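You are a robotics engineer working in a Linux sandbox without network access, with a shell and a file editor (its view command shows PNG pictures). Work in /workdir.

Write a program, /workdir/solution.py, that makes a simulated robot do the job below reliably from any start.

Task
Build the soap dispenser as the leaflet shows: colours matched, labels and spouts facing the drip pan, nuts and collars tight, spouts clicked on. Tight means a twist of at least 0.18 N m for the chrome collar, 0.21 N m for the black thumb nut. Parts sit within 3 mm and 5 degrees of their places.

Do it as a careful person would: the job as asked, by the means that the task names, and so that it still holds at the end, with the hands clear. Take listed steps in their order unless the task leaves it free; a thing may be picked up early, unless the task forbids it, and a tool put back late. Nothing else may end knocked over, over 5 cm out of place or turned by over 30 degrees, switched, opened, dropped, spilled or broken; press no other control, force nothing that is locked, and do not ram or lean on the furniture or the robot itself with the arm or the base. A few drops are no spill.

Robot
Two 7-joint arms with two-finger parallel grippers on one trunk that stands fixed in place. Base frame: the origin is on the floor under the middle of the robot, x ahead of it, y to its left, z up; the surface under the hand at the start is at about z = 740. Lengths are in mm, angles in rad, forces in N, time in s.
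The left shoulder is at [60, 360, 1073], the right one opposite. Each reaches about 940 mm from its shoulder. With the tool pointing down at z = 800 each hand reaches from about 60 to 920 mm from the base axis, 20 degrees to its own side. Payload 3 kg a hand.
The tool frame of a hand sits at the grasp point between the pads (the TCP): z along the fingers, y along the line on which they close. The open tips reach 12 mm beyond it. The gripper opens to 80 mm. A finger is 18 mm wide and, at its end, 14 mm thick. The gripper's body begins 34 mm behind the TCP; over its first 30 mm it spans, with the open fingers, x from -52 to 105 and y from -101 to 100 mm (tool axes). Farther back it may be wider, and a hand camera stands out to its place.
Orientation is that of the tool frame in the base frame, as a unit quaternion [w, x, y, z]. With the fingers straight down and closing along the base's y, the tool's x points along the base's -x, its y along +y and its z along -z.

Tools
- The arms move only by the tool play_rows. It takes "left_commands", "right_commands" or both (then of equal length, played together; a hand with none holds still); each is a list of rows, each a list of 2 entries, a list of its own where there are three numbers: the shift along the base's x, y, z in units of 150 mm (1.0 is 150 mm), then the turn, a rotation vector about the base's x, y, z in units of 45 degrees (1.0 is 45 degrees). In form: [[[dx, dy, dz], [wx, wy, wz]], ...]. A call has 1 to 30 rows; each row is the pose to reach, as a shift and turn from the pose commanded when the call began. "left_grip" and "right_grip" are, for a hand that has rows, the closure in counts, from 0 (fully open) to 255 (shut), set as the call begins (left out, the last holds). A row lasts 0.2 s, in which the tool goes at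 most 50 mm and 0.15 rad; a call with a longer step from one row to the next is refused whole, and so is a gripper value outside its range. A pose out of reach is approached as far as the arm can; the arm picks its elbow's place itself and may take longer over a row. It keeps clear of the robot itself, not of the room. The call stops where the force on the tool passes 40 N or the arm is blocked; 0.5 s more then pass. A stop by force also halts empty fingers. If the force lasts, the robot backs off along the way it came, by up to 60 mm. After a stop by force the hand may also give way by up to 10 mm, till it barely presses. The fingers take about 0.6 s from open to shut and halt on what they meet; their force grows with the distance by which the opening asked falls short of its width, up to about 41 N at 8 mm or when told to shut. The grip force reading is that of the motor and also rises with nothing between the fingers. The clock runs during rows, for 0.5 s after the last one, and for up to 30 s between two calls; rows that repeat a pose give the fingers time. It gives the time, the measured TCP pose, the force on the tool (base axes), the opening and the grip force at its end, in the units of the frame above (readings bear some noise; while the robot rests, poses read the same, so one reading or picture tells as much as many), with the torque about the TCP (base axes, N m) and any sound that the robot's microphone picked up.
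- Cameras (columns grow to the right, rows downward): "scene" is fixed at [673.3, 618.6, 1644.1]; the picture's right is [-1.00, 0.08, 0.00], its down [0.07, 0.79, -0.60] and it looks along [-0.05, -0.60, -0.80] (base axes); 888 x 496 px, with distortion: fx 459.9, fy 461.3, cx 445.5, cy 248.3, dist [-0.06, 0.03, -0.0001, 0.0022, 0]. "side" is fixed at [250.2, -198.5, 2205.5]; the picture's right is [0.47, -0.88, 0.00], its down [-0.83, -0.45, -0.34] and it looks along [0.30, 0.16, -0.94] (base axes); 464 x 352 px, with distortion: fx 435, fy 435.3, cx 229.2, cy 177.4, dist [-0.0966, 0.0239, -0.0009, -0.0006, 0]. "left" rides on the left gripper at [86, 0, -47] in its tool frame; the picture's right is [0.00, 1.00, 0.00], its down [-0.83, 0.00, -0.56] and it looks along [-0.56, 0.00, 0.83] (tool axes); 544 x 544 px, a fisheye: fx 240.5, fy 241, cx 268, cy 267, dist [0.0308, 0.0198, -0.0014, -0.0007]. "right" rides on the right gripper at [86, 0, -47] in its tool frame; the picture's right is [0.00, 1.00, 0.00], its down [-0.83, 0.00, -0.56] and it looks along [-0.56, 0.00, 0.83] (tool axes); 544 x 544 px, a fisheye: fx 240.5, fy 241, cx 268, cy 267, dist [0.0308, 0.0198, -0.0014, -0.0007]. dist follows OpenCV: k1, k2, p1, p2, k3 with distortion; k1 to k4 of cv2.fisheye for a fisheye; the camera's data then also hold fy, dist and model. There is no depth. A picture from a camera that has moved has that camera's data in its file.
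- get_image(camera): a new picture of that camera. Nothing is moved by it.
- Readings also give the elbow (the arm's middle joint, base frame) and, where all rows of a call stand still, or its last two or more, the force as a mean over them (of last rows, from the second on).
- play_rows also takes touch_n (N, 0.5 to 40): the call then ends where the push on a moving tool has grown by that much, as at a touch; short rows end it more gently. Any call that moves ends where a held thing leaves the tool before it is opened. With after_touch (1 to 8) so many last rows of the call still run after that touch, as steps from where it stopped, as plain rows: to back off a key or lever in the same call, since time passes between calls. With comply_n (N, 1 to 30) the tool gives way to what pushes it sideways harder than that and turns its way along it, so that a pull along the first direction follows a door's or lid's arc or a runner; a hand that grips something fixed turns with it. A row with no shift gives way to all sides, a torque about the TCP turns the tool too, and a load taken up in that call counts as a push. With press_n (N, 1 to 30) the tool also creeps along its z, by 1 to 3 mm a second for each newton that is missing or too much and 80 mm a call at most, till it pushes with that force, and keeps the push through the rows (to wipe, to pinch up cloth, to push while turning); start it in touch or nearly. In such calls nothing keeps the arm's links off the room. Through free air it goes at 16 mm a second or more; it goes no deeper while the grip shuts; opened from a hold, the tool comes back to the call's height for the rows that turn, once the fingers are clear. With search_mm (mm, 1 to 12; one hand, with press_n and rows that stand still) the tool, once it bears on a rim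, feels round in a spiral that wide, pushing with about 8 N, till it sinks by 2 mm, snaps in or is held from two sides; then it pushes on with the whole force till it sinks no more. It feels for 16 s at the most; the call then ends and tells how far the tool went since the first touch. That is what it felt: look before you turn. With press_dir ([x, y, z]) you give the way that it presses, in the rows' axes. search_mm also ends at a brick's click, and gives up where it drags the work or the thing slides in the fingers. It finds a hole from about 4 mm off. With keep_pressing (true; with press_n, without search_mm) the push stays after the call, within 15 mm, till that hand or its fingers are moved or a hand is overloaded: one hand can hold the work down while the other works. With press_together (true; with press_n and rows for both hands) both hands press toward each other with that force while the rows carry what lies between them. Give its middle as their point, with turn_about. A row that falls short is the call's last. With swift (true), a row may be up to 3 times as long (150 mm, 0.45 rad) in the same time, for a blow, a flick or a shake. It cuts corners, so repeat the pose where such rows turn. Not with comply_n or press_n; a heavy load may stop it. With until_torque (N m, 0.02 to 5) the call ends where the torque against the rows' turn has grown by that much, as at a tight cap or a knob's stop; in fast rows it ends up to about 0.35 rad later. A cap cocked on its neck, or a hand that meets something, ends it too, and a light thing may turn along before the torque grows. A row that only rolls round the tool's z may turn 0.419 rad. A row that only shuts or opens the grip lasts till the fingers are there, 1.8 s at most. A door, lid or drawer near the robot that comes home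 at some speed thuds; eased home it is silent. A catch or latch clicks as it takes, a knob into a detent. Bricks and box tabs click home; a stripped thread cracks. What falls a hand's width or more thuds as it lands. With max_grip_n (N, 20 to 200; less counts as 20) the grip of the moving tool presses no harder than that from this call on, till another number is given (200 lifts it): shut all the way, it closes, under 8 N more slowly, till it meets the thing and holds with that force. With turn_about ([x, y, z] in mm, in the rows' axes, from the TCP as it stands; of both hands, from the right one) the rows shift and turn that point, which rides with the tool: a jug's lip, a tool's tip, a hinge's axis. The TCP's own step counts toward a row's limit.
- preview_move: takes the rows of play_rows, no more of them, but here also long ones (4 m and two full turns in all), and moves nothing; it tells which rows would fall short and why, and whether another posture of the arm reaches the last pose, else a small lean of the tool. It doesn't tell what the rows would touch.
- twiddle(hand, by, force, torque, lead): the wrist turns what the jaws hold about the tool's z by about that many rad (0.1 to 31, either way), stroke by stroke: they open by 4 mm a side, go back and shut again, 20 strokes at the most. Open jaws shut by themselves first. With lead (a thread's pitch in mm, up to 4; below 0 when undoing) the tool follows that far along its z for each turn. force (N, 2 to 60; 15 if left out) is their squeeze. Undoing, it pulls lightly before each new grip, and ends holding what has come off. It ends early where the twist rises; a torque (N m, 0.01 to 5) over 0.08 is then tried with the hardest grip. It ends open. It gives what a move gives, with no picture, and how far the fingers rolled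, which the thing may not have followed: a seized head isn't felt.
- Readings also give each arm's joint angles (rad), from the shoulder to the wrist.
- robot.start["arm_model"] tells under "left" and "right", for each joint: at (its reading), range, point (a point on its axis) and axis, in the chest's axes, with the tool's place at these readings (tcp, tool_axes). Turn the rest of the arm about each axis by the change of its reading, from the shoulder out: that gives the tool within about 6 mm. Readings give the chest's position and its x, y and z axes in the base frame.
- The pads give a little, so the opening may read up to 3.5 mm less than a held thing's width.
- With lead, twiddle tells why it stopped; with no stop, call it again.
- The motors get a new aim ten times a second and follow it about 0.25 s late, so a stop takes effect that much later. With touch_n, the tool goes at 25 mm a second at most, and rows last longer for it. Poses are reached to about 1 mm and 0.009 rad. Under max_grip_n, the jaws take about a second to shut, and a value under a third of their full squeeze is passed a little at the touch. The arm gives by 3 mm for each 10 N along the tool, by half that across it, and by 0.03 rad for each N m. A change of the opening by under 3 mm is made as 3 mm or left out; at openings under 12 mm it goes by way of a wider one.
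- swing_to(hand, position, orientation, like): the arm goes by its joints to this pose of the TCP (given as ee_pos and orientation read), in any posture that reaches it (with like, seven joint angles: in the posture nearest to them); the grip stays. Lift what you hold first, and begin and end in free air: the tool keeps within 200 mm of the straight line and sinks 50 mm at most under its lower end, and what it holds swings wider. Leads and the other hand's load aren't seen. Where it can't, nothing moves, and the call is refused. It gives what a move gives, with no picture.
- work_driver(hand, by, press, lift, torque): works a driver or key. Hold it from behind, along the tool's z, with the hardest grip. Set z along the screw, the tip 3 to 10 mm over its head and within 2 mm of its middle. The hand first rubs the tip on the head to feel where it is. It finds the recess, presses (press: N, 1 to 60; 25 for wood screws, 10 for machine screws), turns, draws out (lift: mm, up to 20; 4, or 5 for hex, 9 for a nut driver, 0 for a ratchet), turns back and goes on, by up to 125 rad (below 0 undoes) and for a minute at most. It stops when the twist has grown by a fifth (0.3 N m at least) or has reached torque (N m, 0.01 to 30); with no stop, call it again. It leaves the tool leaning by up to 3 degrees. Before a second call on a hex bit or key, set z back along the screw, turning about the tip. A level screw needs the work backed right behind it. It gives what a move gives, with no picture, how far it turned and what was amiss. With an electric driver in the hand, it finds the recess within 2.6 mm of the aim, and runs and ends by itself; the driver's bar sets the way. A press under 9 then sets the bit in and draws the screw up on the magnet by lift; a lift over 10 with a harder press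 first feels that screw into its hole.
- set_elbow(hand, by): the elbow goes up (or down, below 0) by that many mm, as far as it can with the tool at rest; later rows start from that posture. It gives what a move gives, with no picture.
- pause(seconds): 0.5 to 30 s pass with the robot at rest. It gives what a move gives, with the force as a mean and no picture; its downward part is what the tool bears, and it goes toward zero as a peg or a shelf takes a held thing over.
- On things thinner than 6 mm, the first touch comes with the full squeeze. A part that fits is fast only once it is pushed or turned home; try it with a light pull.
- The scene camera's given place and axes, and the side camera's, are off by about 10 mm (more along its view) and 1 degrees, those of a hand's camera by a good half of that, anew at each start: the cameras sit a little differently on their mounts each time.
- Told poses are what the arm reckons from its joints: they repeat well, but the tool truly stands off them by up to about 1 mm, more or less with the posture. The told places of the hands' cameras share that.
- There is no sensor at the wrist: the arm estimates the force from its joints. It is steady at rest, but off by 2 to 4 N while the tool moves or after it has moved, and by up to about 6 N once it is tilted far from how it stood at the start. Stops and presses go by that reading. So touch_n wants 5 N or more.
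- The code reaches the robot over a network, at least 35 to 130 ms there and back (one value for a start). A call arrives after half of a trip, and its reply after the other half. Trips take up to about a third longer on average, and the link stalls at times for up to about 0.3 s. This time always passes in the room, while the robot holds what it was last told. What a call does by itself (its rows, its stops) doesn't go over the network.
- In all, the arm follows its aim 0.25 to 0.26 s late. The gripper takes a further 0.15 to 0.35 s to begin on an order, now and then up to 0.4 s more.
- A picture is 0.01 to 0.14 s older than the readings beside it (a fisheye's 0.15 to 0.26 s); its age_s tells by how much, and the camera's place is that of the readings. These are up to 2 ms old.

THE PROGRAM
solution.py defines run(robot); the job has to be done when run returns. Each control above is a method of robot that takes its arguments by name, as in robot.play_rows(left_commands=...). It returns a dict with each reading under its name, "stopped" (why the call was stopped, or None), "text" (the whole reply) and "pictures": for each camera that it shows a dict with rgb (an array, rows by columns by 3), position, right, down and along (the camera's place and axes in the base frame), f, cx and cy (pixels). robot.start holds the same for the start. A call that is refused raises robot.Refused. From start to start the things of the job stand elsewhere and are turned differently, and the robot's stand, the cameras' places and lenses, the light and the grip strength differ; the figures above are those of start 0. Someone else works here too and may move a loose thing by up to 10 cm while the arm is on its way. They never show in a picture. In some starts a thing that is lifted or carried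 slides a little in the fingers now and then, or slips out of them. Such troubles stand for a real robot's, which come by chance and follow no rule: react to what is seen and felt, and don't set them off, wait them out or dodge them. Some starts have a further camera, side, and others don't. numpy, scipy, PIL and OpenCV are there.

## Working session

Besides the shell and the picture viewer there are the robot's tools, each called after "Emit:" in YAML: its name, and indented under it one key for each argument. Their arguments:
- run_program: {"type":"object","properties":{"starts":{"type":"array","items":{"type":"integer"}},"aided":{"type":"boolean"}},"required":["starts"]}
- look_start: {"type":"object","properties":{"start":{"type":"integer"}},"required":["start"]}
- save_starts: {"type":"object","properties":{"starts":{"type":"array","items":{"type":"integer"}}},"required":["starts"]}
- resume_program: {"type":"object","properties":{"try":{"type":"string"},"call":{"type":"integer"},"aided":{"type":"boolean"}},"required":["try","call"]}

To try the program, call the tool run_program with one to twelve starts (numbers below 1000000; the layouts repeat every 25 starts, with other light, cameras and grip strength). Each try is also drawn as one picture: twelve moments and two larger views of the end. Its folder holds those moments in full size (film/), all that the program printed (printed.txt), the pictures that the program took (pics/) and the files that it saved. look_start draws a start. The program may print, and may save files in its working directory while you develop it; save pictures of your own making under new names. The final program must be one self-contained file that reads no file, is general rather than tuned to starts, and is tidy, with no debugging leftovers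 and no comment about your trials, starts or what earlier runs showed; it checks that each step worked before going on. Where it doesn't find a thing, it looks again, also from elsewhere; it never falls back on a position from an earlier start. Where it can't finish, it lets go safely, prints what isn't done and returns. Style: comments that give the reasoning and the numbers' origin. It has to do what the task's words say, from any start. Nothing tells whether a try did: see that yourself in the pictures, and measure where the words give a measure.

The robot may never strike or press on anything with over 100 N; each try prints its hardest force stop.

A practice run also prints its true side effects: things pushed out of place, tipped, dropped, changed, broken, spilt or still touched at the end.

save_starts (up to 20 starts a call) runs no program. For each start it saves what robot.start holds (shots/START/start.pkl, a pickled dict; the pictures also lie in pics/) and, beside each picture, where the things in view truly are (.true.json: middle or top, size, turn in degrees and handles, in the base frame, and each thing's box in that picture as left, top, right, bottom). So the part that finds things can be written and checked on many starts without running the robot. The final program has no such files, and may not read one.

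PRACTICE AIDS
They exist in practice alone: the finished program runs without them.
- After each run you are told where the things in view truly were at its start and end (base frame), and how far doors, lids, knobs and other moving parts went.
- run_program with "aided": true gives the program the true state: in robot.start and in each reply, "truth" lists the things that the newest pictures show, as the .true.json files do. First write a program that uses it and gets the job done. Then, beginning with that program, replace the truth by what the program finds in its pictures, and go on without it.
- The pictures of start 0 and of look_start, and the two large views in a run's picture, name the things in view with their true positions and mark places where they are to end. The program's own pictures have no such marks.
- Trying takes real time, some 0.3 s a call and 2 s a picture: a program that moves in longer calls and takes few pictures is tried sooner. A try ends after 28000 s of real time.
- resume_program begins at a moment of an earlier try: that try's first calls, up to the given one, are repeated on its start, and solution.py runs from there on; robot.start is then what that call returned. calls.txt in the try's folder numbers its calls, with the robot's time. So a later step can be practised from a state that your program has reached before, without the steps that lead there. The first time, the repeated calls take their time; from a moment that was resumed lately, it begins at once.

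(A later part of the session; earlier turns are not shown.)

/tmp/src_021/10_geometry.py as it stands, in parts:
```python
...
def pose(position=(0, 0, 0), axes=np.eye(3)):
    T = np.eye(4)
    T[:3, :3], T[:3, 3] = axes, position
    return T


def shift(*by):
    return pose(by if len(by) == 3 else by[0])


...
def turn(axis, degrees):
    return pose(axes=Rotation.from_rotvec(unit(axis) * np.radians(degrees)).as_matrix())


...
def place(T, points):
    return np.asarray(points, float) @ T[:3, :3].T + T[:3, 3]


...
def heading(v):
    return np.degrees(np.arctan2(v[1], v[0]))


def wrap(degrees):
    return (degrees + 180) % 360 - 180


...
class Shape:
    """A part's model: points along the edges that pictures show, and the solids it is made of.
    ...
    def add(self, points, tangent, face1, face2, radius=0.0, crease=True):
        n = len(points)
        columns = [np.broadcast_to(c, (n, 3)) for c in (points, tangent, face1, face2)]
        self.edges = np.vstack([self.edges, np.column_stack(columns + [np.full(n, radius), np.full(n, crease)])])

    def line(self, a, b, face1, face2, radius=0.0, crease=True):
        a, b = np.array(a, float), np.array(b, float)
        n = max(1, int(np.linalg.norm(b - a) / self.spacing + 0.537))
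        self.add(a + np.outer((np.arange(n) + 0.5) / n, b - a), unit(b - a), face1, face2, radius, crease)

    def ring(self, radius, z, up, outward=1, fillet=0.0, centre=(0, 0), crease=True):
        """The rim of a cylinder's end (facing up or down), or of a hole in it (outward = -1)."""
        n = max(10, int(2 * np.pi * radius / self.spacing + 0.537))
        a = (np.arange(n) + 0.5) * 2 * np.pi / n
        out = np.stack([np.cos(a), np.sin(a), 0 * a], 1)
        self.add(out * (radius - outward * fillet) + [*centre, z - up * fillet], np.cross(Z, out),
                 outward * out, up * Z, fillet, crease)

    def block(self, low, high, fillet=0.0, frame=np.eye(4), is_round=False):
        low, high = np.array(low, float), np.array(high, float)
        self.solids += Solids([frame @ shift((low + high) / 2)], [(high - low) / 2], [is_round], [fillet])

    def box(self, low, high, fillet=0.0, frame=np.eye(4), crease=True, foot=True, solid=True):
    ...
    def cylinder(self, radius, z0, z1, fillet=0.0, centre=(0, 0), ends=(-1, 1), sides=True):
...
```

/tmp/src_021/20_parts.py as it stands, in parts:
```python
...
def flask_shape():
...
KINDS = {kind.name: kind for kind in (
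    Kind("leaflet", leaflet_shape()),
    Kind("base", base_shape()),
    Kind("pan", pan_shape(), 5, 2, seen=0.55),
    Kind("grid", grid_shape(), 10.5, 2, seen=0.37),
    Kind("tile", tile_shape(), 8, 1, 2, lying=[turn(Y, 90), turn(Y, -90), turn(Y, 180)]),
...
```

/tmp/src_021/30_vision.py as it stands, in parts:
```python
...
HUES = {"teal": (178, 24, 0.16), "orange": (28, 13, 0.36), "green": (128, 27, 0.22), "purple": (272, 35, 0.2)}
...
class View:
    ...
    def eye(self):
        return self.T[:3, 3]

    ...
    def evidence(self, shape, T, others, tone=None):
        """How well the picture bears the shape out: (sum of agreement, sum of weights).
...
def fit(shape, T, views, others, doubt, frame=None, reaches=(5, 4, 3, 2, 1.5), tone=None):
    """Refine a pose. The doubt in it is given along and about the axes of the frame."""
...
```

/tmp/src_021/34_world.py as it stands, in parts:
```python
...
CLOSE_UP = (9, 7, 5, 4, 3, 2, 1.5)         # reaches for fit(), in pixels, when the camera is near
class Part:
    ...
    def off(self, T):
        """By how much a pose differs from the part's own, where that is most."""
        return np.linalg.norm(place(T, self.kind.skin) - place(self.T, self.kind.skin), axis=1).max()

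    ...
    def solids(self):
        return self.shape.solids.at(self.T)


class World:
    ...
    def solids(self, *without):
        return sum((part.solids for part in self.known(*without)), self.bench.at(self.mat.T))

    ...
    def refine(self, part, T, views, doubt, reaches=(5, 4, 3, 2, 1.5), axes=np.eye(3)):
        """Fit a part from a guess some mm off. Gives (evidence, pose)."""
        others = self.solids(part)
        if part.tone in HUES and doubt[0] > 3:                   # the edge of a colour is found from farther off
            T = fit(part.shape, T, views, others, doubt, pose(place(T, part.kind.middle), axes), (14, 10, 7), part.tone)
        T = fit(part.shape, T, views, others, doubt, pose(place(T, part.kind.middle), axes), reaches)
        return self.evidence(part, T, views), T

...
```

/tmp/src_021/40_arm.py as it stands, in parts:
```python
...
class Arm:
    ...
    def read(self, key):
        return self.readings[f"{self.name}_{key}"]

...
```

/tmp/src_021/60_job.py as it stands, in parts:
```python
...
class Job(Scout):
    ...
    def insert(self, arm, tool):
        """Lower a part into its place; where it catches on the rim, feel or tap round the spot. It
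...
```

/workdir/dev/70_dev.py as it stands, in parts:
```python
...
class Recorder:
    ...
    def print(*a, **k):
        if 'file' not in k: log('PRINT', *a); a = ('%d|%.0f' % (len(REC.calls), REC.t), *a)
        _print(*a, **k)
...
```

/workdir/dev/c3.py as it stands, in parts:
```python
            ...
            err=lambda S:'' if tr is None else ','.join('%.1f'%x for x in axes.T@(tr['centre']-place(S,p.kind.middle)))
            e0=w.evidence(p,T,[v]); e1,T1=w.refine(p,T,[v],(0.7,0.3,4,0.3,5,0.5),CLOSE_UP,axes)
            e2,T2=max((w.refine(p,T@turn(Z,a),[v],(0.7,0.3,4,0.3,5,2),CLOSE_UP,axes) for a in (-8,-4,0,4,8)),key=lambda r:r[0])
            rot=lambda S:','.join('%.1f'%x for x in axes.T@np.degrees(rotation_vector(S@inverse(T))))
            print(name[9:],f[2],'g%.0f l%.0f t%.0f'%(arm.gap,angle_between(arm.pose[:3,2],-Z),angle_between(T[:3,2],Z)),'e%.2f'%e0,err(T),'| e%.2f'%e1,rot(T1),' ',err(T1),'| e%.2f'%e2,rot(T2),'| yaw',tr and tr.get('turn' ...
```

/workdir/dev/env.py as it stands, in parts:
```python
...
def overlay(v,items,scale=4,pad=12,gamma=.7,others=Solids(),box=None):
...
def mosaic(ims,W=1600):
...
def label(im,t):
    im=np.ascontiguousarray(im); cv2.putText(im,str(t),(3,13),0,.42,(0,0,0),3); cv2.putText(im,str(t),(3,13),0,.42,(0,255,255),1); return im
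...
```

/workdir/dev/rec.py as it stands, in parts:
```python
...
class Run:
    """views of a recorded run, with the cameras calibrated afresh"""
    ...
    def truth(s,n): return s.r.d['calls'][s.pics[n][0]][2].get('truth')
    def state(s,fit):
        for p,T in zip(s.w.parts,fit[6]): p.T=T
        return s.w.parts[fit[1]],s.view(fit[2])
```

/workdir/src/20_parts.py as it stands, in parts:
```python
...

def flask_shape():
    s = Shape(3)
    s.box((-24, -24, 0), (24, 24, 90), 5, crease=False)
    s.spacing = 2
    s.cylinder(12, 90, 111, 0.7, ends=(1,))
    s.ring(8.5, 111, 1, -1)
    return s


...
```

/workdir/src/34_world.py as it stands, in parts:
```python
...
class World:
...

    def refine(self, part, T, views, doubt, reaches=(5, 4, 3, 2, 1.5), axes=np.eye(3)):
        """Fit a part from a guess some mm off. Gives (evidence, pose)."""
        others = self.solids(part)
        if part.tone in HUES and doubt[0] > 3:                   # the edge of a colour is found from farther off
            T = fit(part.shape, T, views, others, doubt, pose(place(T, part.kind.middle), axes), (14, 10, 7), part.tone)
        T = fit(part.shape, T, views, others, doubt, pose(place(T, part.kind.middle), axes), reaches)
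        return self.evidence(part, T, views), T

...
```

```bash
cd /workdir && python - <<'E'
import sys; sys.path.insert(0,'dev'); from sub import sub
sub(34,'''reaches=(5, 4, 3, 2, 1.5), axes=np.eye(3)):
        """Fit a part from a guess some mm off. Gives (evidence, pose)."""
        others = self.solids(part)
        if part.tone in HUES and doubt[0] > 3:                   # the edge of a colour is found from farther off
            T = fit(part.shape, T, views, others, doubt, pose(place(T, part.kind.middle), axes), (14, 10, 7), part.tone)
        T = fit(part.shape, T, views, others, doubt, pose(place(T, part.kind.middle), axes), reaches)
''','''reaches=(5, 4, 3, 2, 1.5), frame=None):
        """Fit a part from a guess some mm off. The doubts are about its middle, or in the given
        frame. Gives (evidence, pose)."""
        others = self.solids(part)
        if part.tone in HUES and doubt[0] > 3:                   # the edge of a colour is found from farther off
            T = fit(part.shape, T, views, others, doubt, shift(place(T, part.kind.middle)), (14, 10, 7), part.tone)
        T = fit(part.shape, T, views, others, doubt, shift(place(T, part.kind.middle)) if frame is None else frame, reaches)
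''')
s=open('dev/c3.py').read()
s=s.replace("e1,T1=w.refine(p,T,[v],(0.7,0.3,4,0.3,5,0.5),CLOSE_UP,axes)","F=pose(arm.pose[:3,3],axes); e1,T1=w.refine(p,T,[v],(0.7,0.3,4,0.3,5,0.5),CLOSE_UP,F)").replace("5,2),CLOSE_UP,axes) for a in (-8,-4,0,4,8)","5,2),CLOSE_UP,F) for a in ((-8,-4,0,4,8) if arm.gap<30 else (0,))").replace("rot(T2),'| yaw',tr and tr.get('turn'),'%.0f'%heading(T[:3,0])","rot(T2),' ',err(T2),tr and {k:v for k,v in tr.items() if 'deg' in k or 'tilt' in k or 'turn' in k},'%.0f'%heading(T[:3,0])")
open('dev/c3.py','w').write(s)
E
grep -n "^def fit" -A32 src/30_vision.py; (python dev/c3.py flask 021_start{14,15,24} > /tmp/a1 & python dev/c3.py flask 021_start{22,8,11,0} > /tmp/a2; wait; cat /tmp/a1 /tmp/a2)
```

```text
182:def fit(shape, T, views, others, doubt, frame=None, reaches=(5, 4, 3, 2, 1.5), tone=None):
183-    """Refine a pose. The doubt in it is given along and about the axes of the frame."""
184-    frame = shift(T[:3, 3]) if frame is None else frame
185-    moved = np.eye(4)
186-    for reach in reaches:
187-        now = frame @ moved @ inverse(frame) @ T
188-        rows = []
189-        for view in views:
190-            points, planes, weight = view.match(shape, now, others, reach, tone)
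191-            residual, slopes, _ = view.residuals(points, planes)
192-            rows.append((residual, slopes @ lever(frame), weight))
193-        moved = screw(robust_step(*map(np.concatenate, zip(*rows)), stiffness(doubt), unscrew(moved), 0.3 * reach)) @ moved
194-    return frame @ moved @ inverse(frame) @ T
195-
196-
197-def calibrate(views, things, others, reaches, tone=None, mounts=True):
198-    """Fit the cameras' mounts and the arms' drifts together with the places of things that lie flat."""
199-    cameras = list({view.camera: None for view in views})
200-    n, m = len(things), len(cameras)
201-    # The task puts a hand's camera about 6 mm and half a degree off, and the tool 1 mm.
202-    doubts = ([(50, 50, 1e-3, 1e-3, 1e-3, 20)] * n + [(3, 3, 3, 0.3, 0.3, 0.3)] * m
203-              + [(0.3, 0.3, 0.3, 0.02, 0.02, 0.02)] * m)
204-    prior = np.diag(np.concatenate([np.diag(stiffness(d)) for d in doubts]))
205-    middle = shift(things[0].T[:3, 3])
206-    for reach in reaches:
207-        rows = []
208-        for (k, thing), view in itertools.product(enumerate(things), views):
209-            points, planes, weight = view.match(thing.shape, thing.T, others(thing), reach, tone)
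210-            residual, by_motion, by_mount = view.residuals(points, planes)
211-            slopes, c = np.zeros((len(points), n + 2 * m, 6)), cameras.index(view.camera)
212-            slopes[:, k] = by_motion @ lever(shift(thing.T[:3, 3]))
213-            slopes[:, n + c], slopes[:, n + m + c] = by_mount * mounts, -by_motion @ lever(middle)
214-            rows.append((residual, slopes.reshape(-1, 6 * len(doubts)), weight))
14 30 g48 l0 t0 e0.23 0.5,-0.3,-0.5 | e0.37 -0.1,0.8,0.2   0.4,-0.1,-1.8 | e0.44 -0.2,0.9,1.9   0.3,-0.0,-1.7 {'tilt': 0} 0
14 49 g48 l0 t0 e0.17 0.4,0.1,-0.9 | e0.35 0.0,-2.2,0.0   -1.9,0.2,-2.3 | e0.36 0.1,-2.0,0.7   -2.0,0.2,-2.2 {'tilt': 0} 90
14 55 g48 l0 t0 e0.37 -0.8,0.6,0.0 | e0.52 -0.2,1.4,0.1   -0.2,1.0,-1.4 | e0.52 -0.1,1.4,0.6   -0.2,0.9,-1.4 {'tilt': 0} 0
14 59 g23 l14 t0 e0.48 0.1,-0.1,-0.3 | e0.53 -0.2,0.1,0.1   0.5,0.3,-0.5 | e0.61 -0.3,-1.4,6.0   -1.7,0.3,-0.4 {'tilt': 0} 0
14 60 g23 l14 t0 e0.13 -4.7,-0.1,0.1 | e0.42 -0.4,4.8,0.3   0.2,0.6,-0.9 | e0.46 0.6,5.0,11.1   -0.2,-0.7,-0.9 {'tilt': 4} -47
14 70 g23 l14 t0 e0.60 -0.2,-0.2,-0.9 | e0.69 -0.2,0.1,-0.1   -0.5,0.3,-1.3 | e0.71 -0.2,0.6,1.5   0.2,0.5,-1.2 {'tilt': 0} -0
14 73 g23 l28 t0 e0.38 -0.3,0.1,-0.2 | e0.62 -0.1,-1.6,0.1   -2.1,0.4,-1.6 | e0.62 -0.1,-1.6,0.6   -2.1,0.3,-1.6 {'tilt': 0} -0
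15 45 g23 l0 t0 e0.40 -0.0,-0.7,-0.7 | e0.58 -0.2,-1.5,0.0   -1.5,-0.5,0.1 | e0.55 0.1,0.1,2.9   0.3,-0.9,0.2 {'tilt': 0} -0
15 49 g23 l21 t0 e0.46 1.4,-0.1,-0.2 | e0.51 -0.1,-0.1,-0.1   1.2,0.1,-0.7 | e0.57 -0.1,0.1,7.3   1.5,0.1,-0.8 {'tilt': 0} -0
15 52 g23 l21 t0 e0.27 0.2,0.2,-0.2 | e0.43 0.2,0.4,0.1   0.5,-0.1,-1.2 | e0.45 0.3,2.1,9.6   2.0,-0.2,-1.5 {'tilt': 0} -90
15 58 g48 l0 t0 e0.46 0.3,0.6,-0.3 | e0.58 0.2,-1.1,-0.1   -0.9,0.5,-0.0 | e0.57 0.2,-1.1,-0.4   -0.9,0.5,-0.0 {'tilt': 1} 0
15 59 g48 l1 t0 e0.31 -3.7,1.0,1.0 | e0.56 0.3,3.2,-0.3   -2.2,0.6,-0.2 | e0.58 0.3,3.6,-2.2   -1.9,0.9,-0.1 {'tilt': 7} -103
15 69 g23 l0 t0 e0.53 0.8,0.5,-0.2 | e0.57 0.1,0.0,0.1   0.9,0.3,0.3 | e0.68 -0.1,0.0,6.5   0.9,0.8,0.3 {'tilt': 1} -0
24 40 g47 l1 t1 e0.40 -0.5,-0.4,-0.6 | e0.44 0.3,1.0,-0.2   -0.2,-0.6,-1.7 | e0.45 0.2,1.0,-1.3   -0.3,-0.5,-1.6 {'tilt': 1} 0
24 44 g23 l7 t0 e0.59 -0.2,-0.2,-0.4 | e0.54 0.3,1.0,0.1   0.4,-0.8,-1.6 | e0.54 0.3,1.0,0.4   0.3,-0.7,-1.6 {'tilt': 0} 0
24 47 g23 l21 t0 e0.32 -0.7,-0.9,-0.0 | e0.25 0.1,1.4,-0.1   0.4,-1.2,-1.1 | e0.39 -0.6,-0.6,-5.7   -1.3,0.0,-0.8 {'tilt': 1} 0
22 45 g48 l0 t0 e0.43 -0.4,-0.5,-0.4 | e0.47 0.0,0.7,-0.1   -0.2,-0.4,-1.4 | e0.47 -0.0,0.8,-0.7   -0.3,-0.3,-1.4 {'tilt': 1} -0
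22 49 g48 l0 t0 e0.54 0.0,-0.0,0.4 | e0.55 0.0,0.8,-0.1   0.3,0.1,-0.4 | e0.55 -0.1,0.8,-0.6   0.3,0.1,-0.4 {'tilt': 0} -0
22 53 g23 l7 t0 e0.48 -0.0,0.3,0.3 | e0.49 0.0,-1.4,0.0   -1.6,0.2,-0.1 | e0.52 0.2,-1.1,-2.2   -1.2,-0.1,-0.1 {'tilt': 0} -0
8 38 g23 l7 t0 e0.53 -0.8,-0.7,0.2 | e0.58 0.3,0.6,-0.1   -0.4,-1.2,0.3 | e0.61 0.2,0.6,-3.3   -0.5,-1.2,0.3 {'tilt': 0} 0
8 41 g23 l15 t0 e0.50 -0.1,-0.4,-0.4 | e0.54 0.1,0.5,-0.0   0.2,-0.6,-0.8 | e0.60 0.2,0.6,-2.2   0.1,-0.9,-0.8 {'tilt': 1} -0
8 44 g23 l28 t0 e0.40 -1.2,-0.3,-0.0 | e0.42 -0.2,0.9,-0.1   -0.4,0.2,-1.0 | e0.59 0.2,0.6,-7.0   -0.8,-0.6,-1.1 {'tilt': 0} 0
11 47 g23 l7 t0 e0.56 -0.2,-0.7,-0.2 | e0.58 0.1,0.5,-0.0   0.5,-1.0,-0.7 | e0.60 0.2,0.6,-0.6   0.4,-1.2,-0.6 {'tilt': 1} 0
11 50 g23 l14 t0 e0.44 1.2,-0.8,0.1 | e0.46 0.0,0.1,-0.1   1.0,-0.8,-0.3 | e0.50 0.1,-0.0,-6.4   1.0,-1.2,-0.3 {'tilt': 0} -0
11 53 g23 l14 t0 e0.21 -0.6,-0.4,-0.1 | e0.28 -0.3,-0.3,-0.2   -1.1,0.2,-0.6 | e0.31 -0.1,0.5,-5.1   -0.2,-0.2,-0.6 {'tilt': 1} -90
11 55 g47 l0 t0 e0.41 -0.8,-0.4,0.1 | e0.52 -0.1,-0.5,-0.1   -1.7,-0.5,-1.9 | e0.52 -0.1,-0.4,-0.4   -1.7,-0.5,-1.8 {'tilt': 0} 0
0 38 g47 l0 t0 e0.48 1.2,0.2,-0.2 | e0.51 -0.2,0.1,0.1   1.3,0.3,-0.3 | e0.51 -0.2,0.1,0.4   1.3,0.3,-0.3 {'tilt': 1} 0
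0 42 g23 l14 t0 e0.43 0.2,-1.0,0.0 | e0.47 -0.2,0.3,0.1   0.5,-0.7,-0.4 | e0.65 0.2,0.8,2.6   1.0,-1.4,-0.6 {'tilt': 1} -0
0 45 g47 l0 t0 e0.24 0.3,0.1,-0.3 | e0.24 0.0,0.6,-0.1   0.2,0.1,0.0 | e0.25 0.0,0.5,-0.4   0.3,0.1,-0.1 {'tilt': 0} -90
0 47 g47 l0 t0 e0.37 0.2,0.2,-0.6 | e0.42 0.1,1.0,-0.1   0.3,0.3,-2.3 | e0.50 0.2,-0.7,-4.1   -0.7,-0.2,-1.0 {'tilt': 1} 0
```

```bash
cd /workdir && cat > dev/c4.py <<'E'
import sys,re; exec(open('/workdir/dev/rec.py').read())
ims=[]
for a in sys.argv[1:]:
    name,n=a.split(':'); R=Run('021_start'+name); w=R.w
    f=[f for f in R.fits if f[2]==int(n) and f[0]=='<genexpr>'][0]; p,v=R.state(f); T=f[3]
    print([t for t in R.truth(f[2]) if 'flask' in t['name'] and p.tone in t['name']])
    ims.append(label(overlay(v,[(p.shape,T)],520,25),a))
cv2.imwrite('v/a.png',mosaic(ims))
E
python dev/c4.py 15:49 14:59 8:44 11:50 15:69 22:49
```

```text
[{'name': 'orange flask', 'centre': [785.0, -111.0, 854.0], 'size': [48.0, 48.0, 111.0], 'yaw': -89.0, 'tilt': 0, 'foot_top_z': [798.0, 910.0]}]
[{'name': 'orange flask', 'centre': [783.0, -60.0, 854.0], 'size': [48.0, 48.0, 111.0], 'yaw': -80.0, 'tilt': 0, 'foot_top_z': [798.0, 909.0]}]
[{'name': 'purple flask', 'centre': [783.0, -132.0, 855.0], 'size': [48.0, 48.0, 111.0], 'yaw': -88.0, 'tilt': 0, 'foot_top_z': [800.0, 911.0]}]
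[{'name': 'orange flask', 'centre': [784.0, -61.0, 855.0], 'size': [48.0, 48.0, 111.0], 'yaw': -90.0, 'tilt': 0, 'foot_top_z': [799.0, 910.0]}]
[{'name': 'purple flask', 'centre': [782.0, -181.0, 854.0], 'size': [48.0, 48.0, 111.0], 'yaw': -88.0, 'tilt': 1, 'foot_top_z': [798.0, 910.0]}]
[{'name': 'orange flask', 'centre': [783.0, 39.0, 855.0], 'size': [48.0, 48.0, 111.0], 'yaw': -92.0, 'tilt': 0, 'foot_top_z': [799.0, 910.0]}]
```

View /workdir/v/a.png

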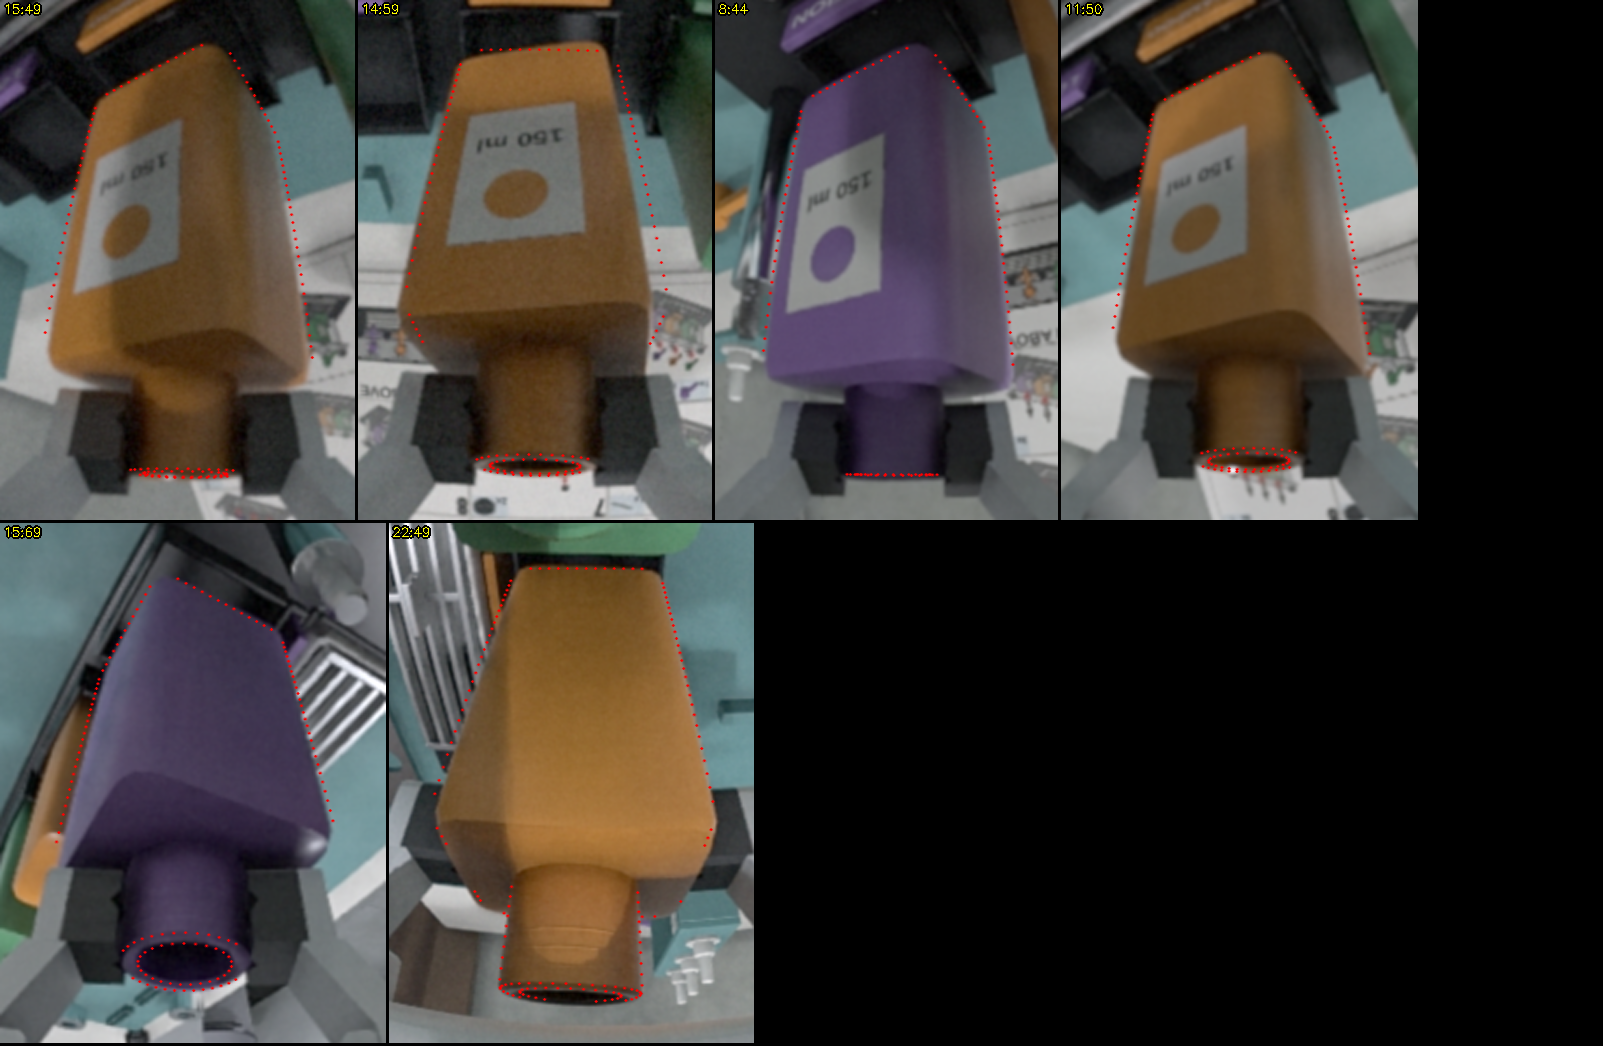

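```bash
cd /workdir && sed -n '/^class Shape/,/^class Relief/p' src/10_geometry.py | head -90; sed -n '/def contour/,/def match/p' src/30_vision.py
```

```text
class Shape:
    """A part's model: points along the edges that pictures show, and the solids it is made of.

    Each edge point has a tangent, the normals of the two faces that meet there, and a radius by
    which the edge is rounded. The side of a cylinder is its axis with that radius and no faces.
    """

    def __init__(self, spacing=2.5):
        self.spacing = spacing
        self.edges = np.zeros((0, 14))
        self.solids = Solids()

    def add(self, points, tangent, face1, face2, radius=0.0, crease=True):
        n = len(points)
        columns = [np.broadcast_to(c, (n, 3)) for c in (points, tangent, face1, face2)]
        self.edges = np.vstack([self.edges, np.column_stack(columns + [np.full(n, radius), np.full(n, crease)])])

    def line(self, a, b, face1, face2, radius=0.0, crease=True):
        a, b = np.array(a, float), np.array(b, float)
        n = max(1, int(np.linalg.norm(b - a) / self.spacing + 0.537))
        self.add(a + np.outer((np.arange(n) + 0.5) / n, b - a), unit(b - a), face1, face2, radius, crease)

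    def ring(self, radius, z, up, outward=1, fillet=0.0, centre=(0, 0), crease=True):
        """The rim of a cylinder's end (facing up or down), or of a hole in it (outward = -1)."""
        n = max(10, int(2 * np.pi * radius / self.spacing + 0.537))
        a = (np.arange(n) + 0.5) * 2 * np.pi / n
        out = np.stack([np.cos(a), np.sin(a), 0 * a], 1)
        self.add(out * (radius - outward * fillet) + [*centre, z - up * fillet], np.cross(Z, out),
                 outward * out, up * Z, fillet, crease)

    def block(self, low, high, fillet=0.0, frame=np.eye(4), is_round=False):
        low, high = np.array(low, float), np.array(high, float)
        self.solids += Solids([frame @ shift((low + high) / 2)], [(high - low) / 2], [is_round], [fillet])

    def box(self, low, high, fillet=0.0, frame=np.eye(4), crease=True, foot=True, solid=True):
        if solid:
            self.block(low, high, fillet, frame)
        inner = np.array([np.add(low, fillet), np.subtract(high, fillet)], float)
        for k, i, j in itertools.product(range(3), range(2), range(2)):
            u, v = (k + 1) % 3, (k + 2) % 3
            ends = inner.copy()
            ends[:, u], ends[:, v] = inner[i, u], inner[j, v]
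            if foot or ends[1, 2] > inner[0, 2]:
                self.line(*place(frame, ends), (2 * i - 1) * frame[:3, u], (2 * j - 1) * frame[:3, v], fillet, crease)

    def cylinder(self, radius, z0, z1, fillet=0.0, centre=(0, 0), ends=(-1, 1), sides=True):
        cx, cy = centre
        self.block((cx - radius, cy - radius, z0), (cx + radius, cy + radius, z1), fillet, is_round=True)
        for up in ends:
            self.ring(radius, z1 if up > 0 else z0, up, 1, fillet, centre)
        if sides:
            bottom, top = (cx, cy, z0 + fillet), (cx, cy, z1 - fillet)
            self.line(bottom, top, 0 * Z, 0 * Z, radius)
            self.line(top, bottom, 0 * Z, 0 * Z, radius)

    def join(self, other, T):
        e = other.edges
        turned = [e[:, k:k + 3] @ T[:3, :3].T for k in (3, 6, 9)]
        self.edges = np.vstack([self.edges, np.column_stack([place(T, e[:, :3]), *turned, e[:, 12:]])])
        self.solids += other.solids.at(T)

    def contour(self, T, eye):
        """The edges that face the eye: points, tangents, outward normals, and which are outline."""
        e = self.edges
        points, tangent, face1, face2, radius = e[:, :3], e[:, 3:6], e[:, 6:9], e[:, 9:12], e[:, 12:13]
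        sight = place(inverse(T), eye) - points
        across = sight - tangent * (sight * tangent).sum(1, keepdims=True)
        side = unit(np.cross(tangent, sight))
        both = face1 + face2
        side[(side * both).sum(1) < 0] *= -1
        front1, front2 = (face1 * sight).sum(1) > 0, (face2 * sight).sum(1) > 0
        outline = (front1 != front2) | ~both.any(1)
        # A rounded edge shows where the sight line grazes it.
        sine = np.minimum(radius / np.linalg.norm(across, axis=1, keepdims=True), 0.9)
        grazed = side * np.sqrt(1 - sine ** 2) + unit(across) * sine
        points = points + radius * np.where(outline[:, None], grazed, unit(both))
        keep = outline | (front1 & front2 & (e[:, 13] > 0))
        R = T[:3, :3]
        return place(T, points[keep]), tangent[keep] @ R.T, side[keep] @ R.T, outline[keep], np.flatnonzero(keep)
    def contour(self, shape, T, others):
        """The shape's visible edge points, with their pixels, directions there and outward normals.
        The other solids may hide it; None says that nothing does, not even the hand."""
        points, tangent, outward, outline, _ = shape.contour(T, self.eye)
        keep = np.ones(len(points), bool)
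        if others is not None:
            keep = self.sees(points)
            keep[keep] = ~(shape.solids.at(T) + others).hide(points[keep], self.eye)
        points, uv = points[keep], self.project(points[keep])
        along = self.project(points + 0.3 * tangent[keep]) - uv
        # An edge seen end on has many points in few pixels: they count for less.
        weight = np.minimum(np.linalg.norm(along, axis=1) / 0.3, 1)
        along = unit(along)
        across = np.stack([-along[:, 1], along[:, 0]], 1)
        across[((self.project(points + 0.3 * outward[keep]) - uv) * across).sum(1) < 0] *= -1
        return points, uv, along, across, outline[keep], weight

    def match(self, shape, T, others, reach, tone=None):
```

```bash
cd /workdir && cat > dev/c5.py <<'E'
import sys,re; exec(open('/workdir/dev/rec.py').read())
D=[]
for name in (14,15,24,22,8,11,0):
    R=Run('021_start%d'%name); w=R.w; seen=set()
    for f in R.fits:
        p=w.parts[f[1]]
        if f[0] in('<genexpr>','approach') and p.kind.name=='flask' and f[2] not in seen:
            seen.add(f[2]); tr=[t for t in R.truth(f[2]) if 'flask' in t['name'] and p.tone in t['name']]
            if not tr or tr[0]['tilt']>1: continue
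            p,v=R.state(f); T=f[3]; held=f[6][f[1]] is None
            if T[2,2]<.99: continue
            T=T@turn(Z,wrap(4*(tr[0]['yaw']-heading(T[:3,0])))/4)
            D.append((held,v,T,w.solids(p),p.tone,tr[0]))
print(len(D),sum(d[0] for d in D))
def shape(w,rv,rt,rb,top,crease=False,taper=0):
    s=Shape(3); s.block((-24,-24,0),(24,24,90),5)
    for k in range(4):
        R=turn(Z,90*k); a=w-rv
        s.line(*place(R,np.array([(a,a,rb+1),(a-taper,a-taper,top-rt-1)])),R[:3,0],R[:3,1],rv,False)
        s.line(*place(R,np.array([(w-rb,-a,rb),(w-rb,a,rb)])),R[:3,0],-Z,rb,False)
        s.line(*place(R,np.array([(w-rt-taper,-a,top-rt),(w-rt-taper,a,top-rt)])),R[:3,0],Z,rt,crease)
    s.spacing=2; s.cylinder(12,90,111,.7,ends=(1,)); s.ring(8.5,111,1,-1); return s
def score(s):
    o=[]
    for held,v,T,others,tone,tr in D[::1]:
        S=fit(s,T,[v],others,(.7,.7,.7,.3,.3,.3),shift(place(T,(0,0,55))),(5,3,2)); a,n=v.evidence(s,S,others,tone); o.append((held,a/(n+3)))
    o=np.array(o); return '%.3f %.3f'%(o[o[:,0]>0,1].mean(),o[o[:,0]==0,1].mean())
print('old',score(KINDS['flask'].shape),flush=True)
for a in eval(sys.argv[1]): print(a,score(shape(*a)),flush=True)
E
(python dev/c5.py "[(24,5,5,5,90),(24,6,5,5,90),(24,7,5,5,90),(24,8,5,5,90),(23.7,6,5,5,90),(23.7,7,5,5,90),(24,7,5,5,90,False,.5)]" > /tmp/a1 & python dev/c5.py "[(24,7,5,1,90),(24,7,5,3,90),(24,7,1,3,90),(24,7,1,3,87),(24,7,1,3,84),(24,7,1,3,87,True),(24,7,1,3,84,True)]" > /tmp/a2; wait; cat /tmp/a1 /tmp/a2)
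```

```text
81 28
old 0.499 0.626
(24, 5, 5, 5, 90) 0.497 0.626
(24, 6, 5, 5, 90) 0.566 0.643
(24, 7, 5, 5, 90) 0.574 0.648
(24, 8, 5, 5, 90) 0.573 0.648
(23.7, 6, 5, 5, 90) 0.567 0.644
(23.7, 7, 5, 5, 90) 0.540 0.642
(24, 7, 5, 5, 90, False, 0.5) 0.548 0.638
81 28
old 0.499 0.626
(24, 7, 5, 1, 90) 0.593 0.648
(24, 7, 5, 3, 90) 0.588 0.649
(24, 7, 1, 3, 90) 0.575 0.634
(24, 7, 1, 3, 87) 0.586 0.648
(24, 7, 1, 3, 84) 0.591 0.638
(24, 7, 1, 3, 87, True) 0.492 0.600
(24, 7, 1, 3, 84, True) 0.493 0.585
```

```bash
cd /workdir && python - <<'E'
import sys; sys.path.insert(0,'dev'); from sub import sub
sub(20,'''def flask_shape():
    s = Shape(3)
    s.box((-24, -24, 0), (24, 24, 90), 5, crease=False)
''','''def flask_shape():
    """Its corners, its foot and its shoulder are each rounded by another radius."""
    s = Shape(3)
    s.block((-24, -24, 0), (24, 24, 90), 5)
    for R in (turn(Z, 90 * k) for k in range(4)):
        for a, b, face, radius in (((17, 17, 3), (17, 17, 84), Y, 7), ((22, -17, 2), (22, 17, 2), -Z, 2), ((19, -17, 85), (19, 17, 85), Z, 5)):
            s.line(place(R, a), place(R, b), place(R, X), place(R, face), radius, crease=False)
''')
s=open('dev/c3.py').read()
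s=s.replace("tr and {k:v for k,v in tr.items() if 'deg' in k or 'tilt' in k or 'turn' in k},'%.0f'%heading(T[:3,0])","'| true tilt',tr['tilt'],'yaw %.0f'%(wrap(4*(tr['yaw']-heading(T[:3,0])))/4)")
open('dev/c3.py','w').write(s)
E
(python dev/c3.py flask 021_start{14,15,24} > /tmp/a1 & python dev/c3.py flask 021_start{22,8,11,0} > /tmp/a2; wait; cat /tmp/a1 /tmp/a2)
```

```text
14 30 g48 l0 t0 e0.37 0.5,-0.3,-0.5 | e0.55 0.0,-0.3,0.2   0.3,-0.2,-2.2 | e0.57 0.1,-0.2,1.0   0.2,-0.3,-2.1 | true tilt 0 yaw 1
14 49 g48 l0 t0 e0.24 0.4,0.1,-0.9 | e0.45 -0.1,0.0,0.1   -0.6,0.4,-1.6 | e0.44 -0.0,-0.0,0.8   -0.6,0.3,-1.7 | true tilt 0 yaw 0
14 55 g48 l0 t0 e0.42 -0.8,0.6,0.0 | e0.60 0.1,0.2,-0.0   -0.3,0.6,-1.8 | e0.60 0.1,0.4,-0.5   -0.2,0.6,-1.8 | true tilt 0 yaw -0
14 59 g23 l14 t0 e0.42 0.1,-0.1,-0.3 | e0.53 -0.4,0.0,0.2   0.3,0.7,-0.5 | e0.76 0.1,-0.2,9.7   -0.3,-0.0,-0.4 | true tilt 0 yaw 10
14 60 g23 l14 t0 e0.13 -4.7,-0.1,0.1 | e0.27 -0.0,4.5,0.0   -0.6,-0.1,-0.8 | e0.46 0.4,4.1,11.2   -0.9,-0.5,-0.8 | true tilt 4 yaw 13
14 70 g23 l14 t0 e0.64 -0.2,-0.2,-0.9 | e0.66 -0.2,-0.3,-0.1   -0.2,0.2,-1.5 | e0.66 -0.2,-0.3,0.6   -0.1,0.4,-1.5 | true tilt 0 yaw 1
14 73 g23 l28 t0 e0.58 -0.3,0.1,-0.2 | e0.72 -0.2,0.1,-0.0   -0.6,0.4,-1.2 | e0.72 -0.2,0.1,-0.0   -0.6,0.4,-1.2 | true tilt 0 yaw -1
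15 45 g23 l0 t0 e0.43 -0.0,-0.7,-0.7 | e0.68 -0.2,-0.3,0.2   -0.4,-0.5,0.4 | e0.68 0.2,-0.2,4.6   -0.3,-1.1,0.4 | true tilt 0 yaw 3
15 49 g23 l21 t0 e0.53 1.4,-0.1,-0.2 | e0.61 -0.3,-0.6,-0.1   0.6,0.5,-0.8 | e0.62 -0.3,-0.5,-1.1   0.8,0.4,-0.8 | true tilt 0 yaw 1
15 52 g23 l21 t0 e0.33 0.2,0.2,-0.2 | e0.43 -0.2,-1.7,-0.0   -1.3,0.5,-1.1 | e0.48 -0.1,-0.2,-6.7   -0.2,0.6,-1.2 | true tilt 0 yaw -9
15 58 g48 l0 t0 e0.54 0.3,0.6,-0.3 | e0.63 0.1,-0.8,0.1   -0.2,0.7,-0.1 | e0.67 0.2,-0.3,1.4   -0.3,0.5,-0.7 | true tilt 1 yaw 3
15 59 g48 l1 t0 e0.32 -3.7,1.0,1.0 | e0.67 0.5,5.9,-0.3   -0.7,0.8,0.5 | e0.68 0.4,5.5,-2.2   -0.7,0.8,0.4 | true tilt 7 yaw 1
15 69 g23 l0 t0 e0.66 0.8,0.5,-0.2 | e0.73 0.3,-0.4,0.3   -0.0,-0.0,0.5 | e0.75 0.1,-0.4,3.3   0.3,0.4,0.4 | true tilt 1 yaw 2
24 40 g47 l1 t1 e0.51 -0.5,-0.4,-0.6 | e0.57 -0.2,0.3,-0.0   -0.6,-0.3,-1.9 | e0.57 -0.2,0.3,-0.1   -0.6,-0.3,-1.9 | true tilt 1 yaw -1
24 44 g23 l7 t0 e0.60 -0.2,-0.2,-0.4 | e0.60 0.3,-0.3,0.2   -0.2,-0.7,-0.5 | e0.62 0.1,-0.1,3.1   -0.2,-0.3,-0.3 | true tilt 0 yaw 1
24 47 g23 l21 t0 e0.51 -0.7,-0.9,-0.0 | e0.51 -0.2,-0.1,-0.0   -1.0,-0.8,-0.7 | e0.55 -0.4,0.2,-3.1   -0.8,-0.3,-0.7 | true tilt 1 yaw -3
22 45 g48 l0 t0 e0.47 -0.4,-0.5,-0.4 | e0.52 0.2,0.0,-0.2   -0.7,-0.5,-1.6 | e0.52 0.1,0.0,-1.0   -0.7,-0.5,-1.6 | true tilt 1 yaw -2
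22 49 g48 l0 t0 e0.58 0.0,-0.0,0.4 | e0.57 0.2,-0.2,-0.3   0.3,-0.3,-0.8 | e0.58 0.1,-0.1,-1.8   0.2,-0.2,-0.8 | true tilt 0 yaw -2
22 53 g23 l7 t0 e0.54 -0.0,0.3,0.3 | e0.57 -0.0,-0.6,0.1   -0.3,0.2,-0.3 | e0.57 0.1,-0.4,-1.8   -0.1,0.0,-0.2 | true tilt 0 yaw 3
8 38 g23 l7 t0 e0.53 -0.8,-0.7,0.2 | e0.53 -0.1,-0.2,-0.2   -0.9,-0.5,0.2 | e0.55 0.0,-0.2,-8.2   -0.9,-0.7,0.2 | true tilt 0 yaw -1
8 41 g23 l15 t0 e0.53 -0.1,-0.4,-0.4 | e0.53 0.1,-0.1,0.1   -0.3,-0.6,-1.0 | e0.54 0.1,0.0,-1.2   -0.2,-0.8,-1.0 | true tilt 1 yaw 1
8 44 g23 l28 t0 e0.45 -1.2,-0.3,-0.0 | e0.65 -0.0,0.1,0.0   -1.0,-0.2,-1.1 | e0.66 -0.0,0.1,1.6   -1.1,-0.1,-1.2 | true tilt 0 yaw 2
11 47 g23 l7 t0 e0.63 -0.2,-0.7,-0.2 | e0.65 0.2,0.0,0.1   -0.1,-1.1,-0.6 | e0.66 0.5,-0.0,-2.3   -0.0,-1.5,-0.7 | true tilt 1 yaw -1
11 50 g23 l14 t0 e0.46 1.2,-0.8,0.1 | e0.47 -0.2,-0.9,-0.2   0.3,-0.4,-0.5 | e0.48 -0.0,-0.5,-3.2   0.7,-0.8,-0.4 | true tilt 0 yaw 0
11 53 g23 l14 t0 e0.34 -0.6,-0.4,-0.1 | e0.39 0.0,-0.6,-0.1   -1.2,-0.4,-0.6 | e0.39 0.2,-0.2,-1.4   -1.0,-0.5,-0.5 | true tilt 1 yaw -1
11 55 g47 l0 t0 e0.49 -0.8,-0.4,0.1 | e0.69 -0.1,0.4,0.1   -1.0,-0.4,-1.7 | e0.69 -0.0,0.3,0.5   -1.0,-0.4,-1.7 | true tilt 0 yaw 1
0 38 g47 l0 t0 e0.56 1.2,0.2,-0.2 | e0.62 -0.2,-0.9,0.2   1.2,0.5,-0.8 | e0.63 -0.3,-0.6,2.3   0.6,0.4,-0.5 | true tilt 1 yaw 1
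0 42 g23 l14 t0 e0.37 0.2,-1.0,0.0 | e0.70 -0.5,-0.3,0.2   -0.5,-0.1,-0.6 | e0.72 -0.6,-0.3,-1.5   -0.8,0.1,-0.5 | true tilt 1 yaw 0
0 45 g47 l0 t0 e0.40 0.3,0.1,-0.3 | e0.47 0.1,0.3,-0.1   0.2,0.1,-1.8 | e0.47 0.1,0.2,-0.3   0.2,0.1,-1.7 | true tilt 0 yaw -0
0 47 g47 l0 t0 e0.40 0.2,0.2,-0.6 | e0.68 0.4,0.0,-0.3   -0.5,-0.3,-1.5 | e0.62 0.3,-0.2,-1.7   -0.4,-0.2,-1.5 | true tilt 1 yaw -1
```

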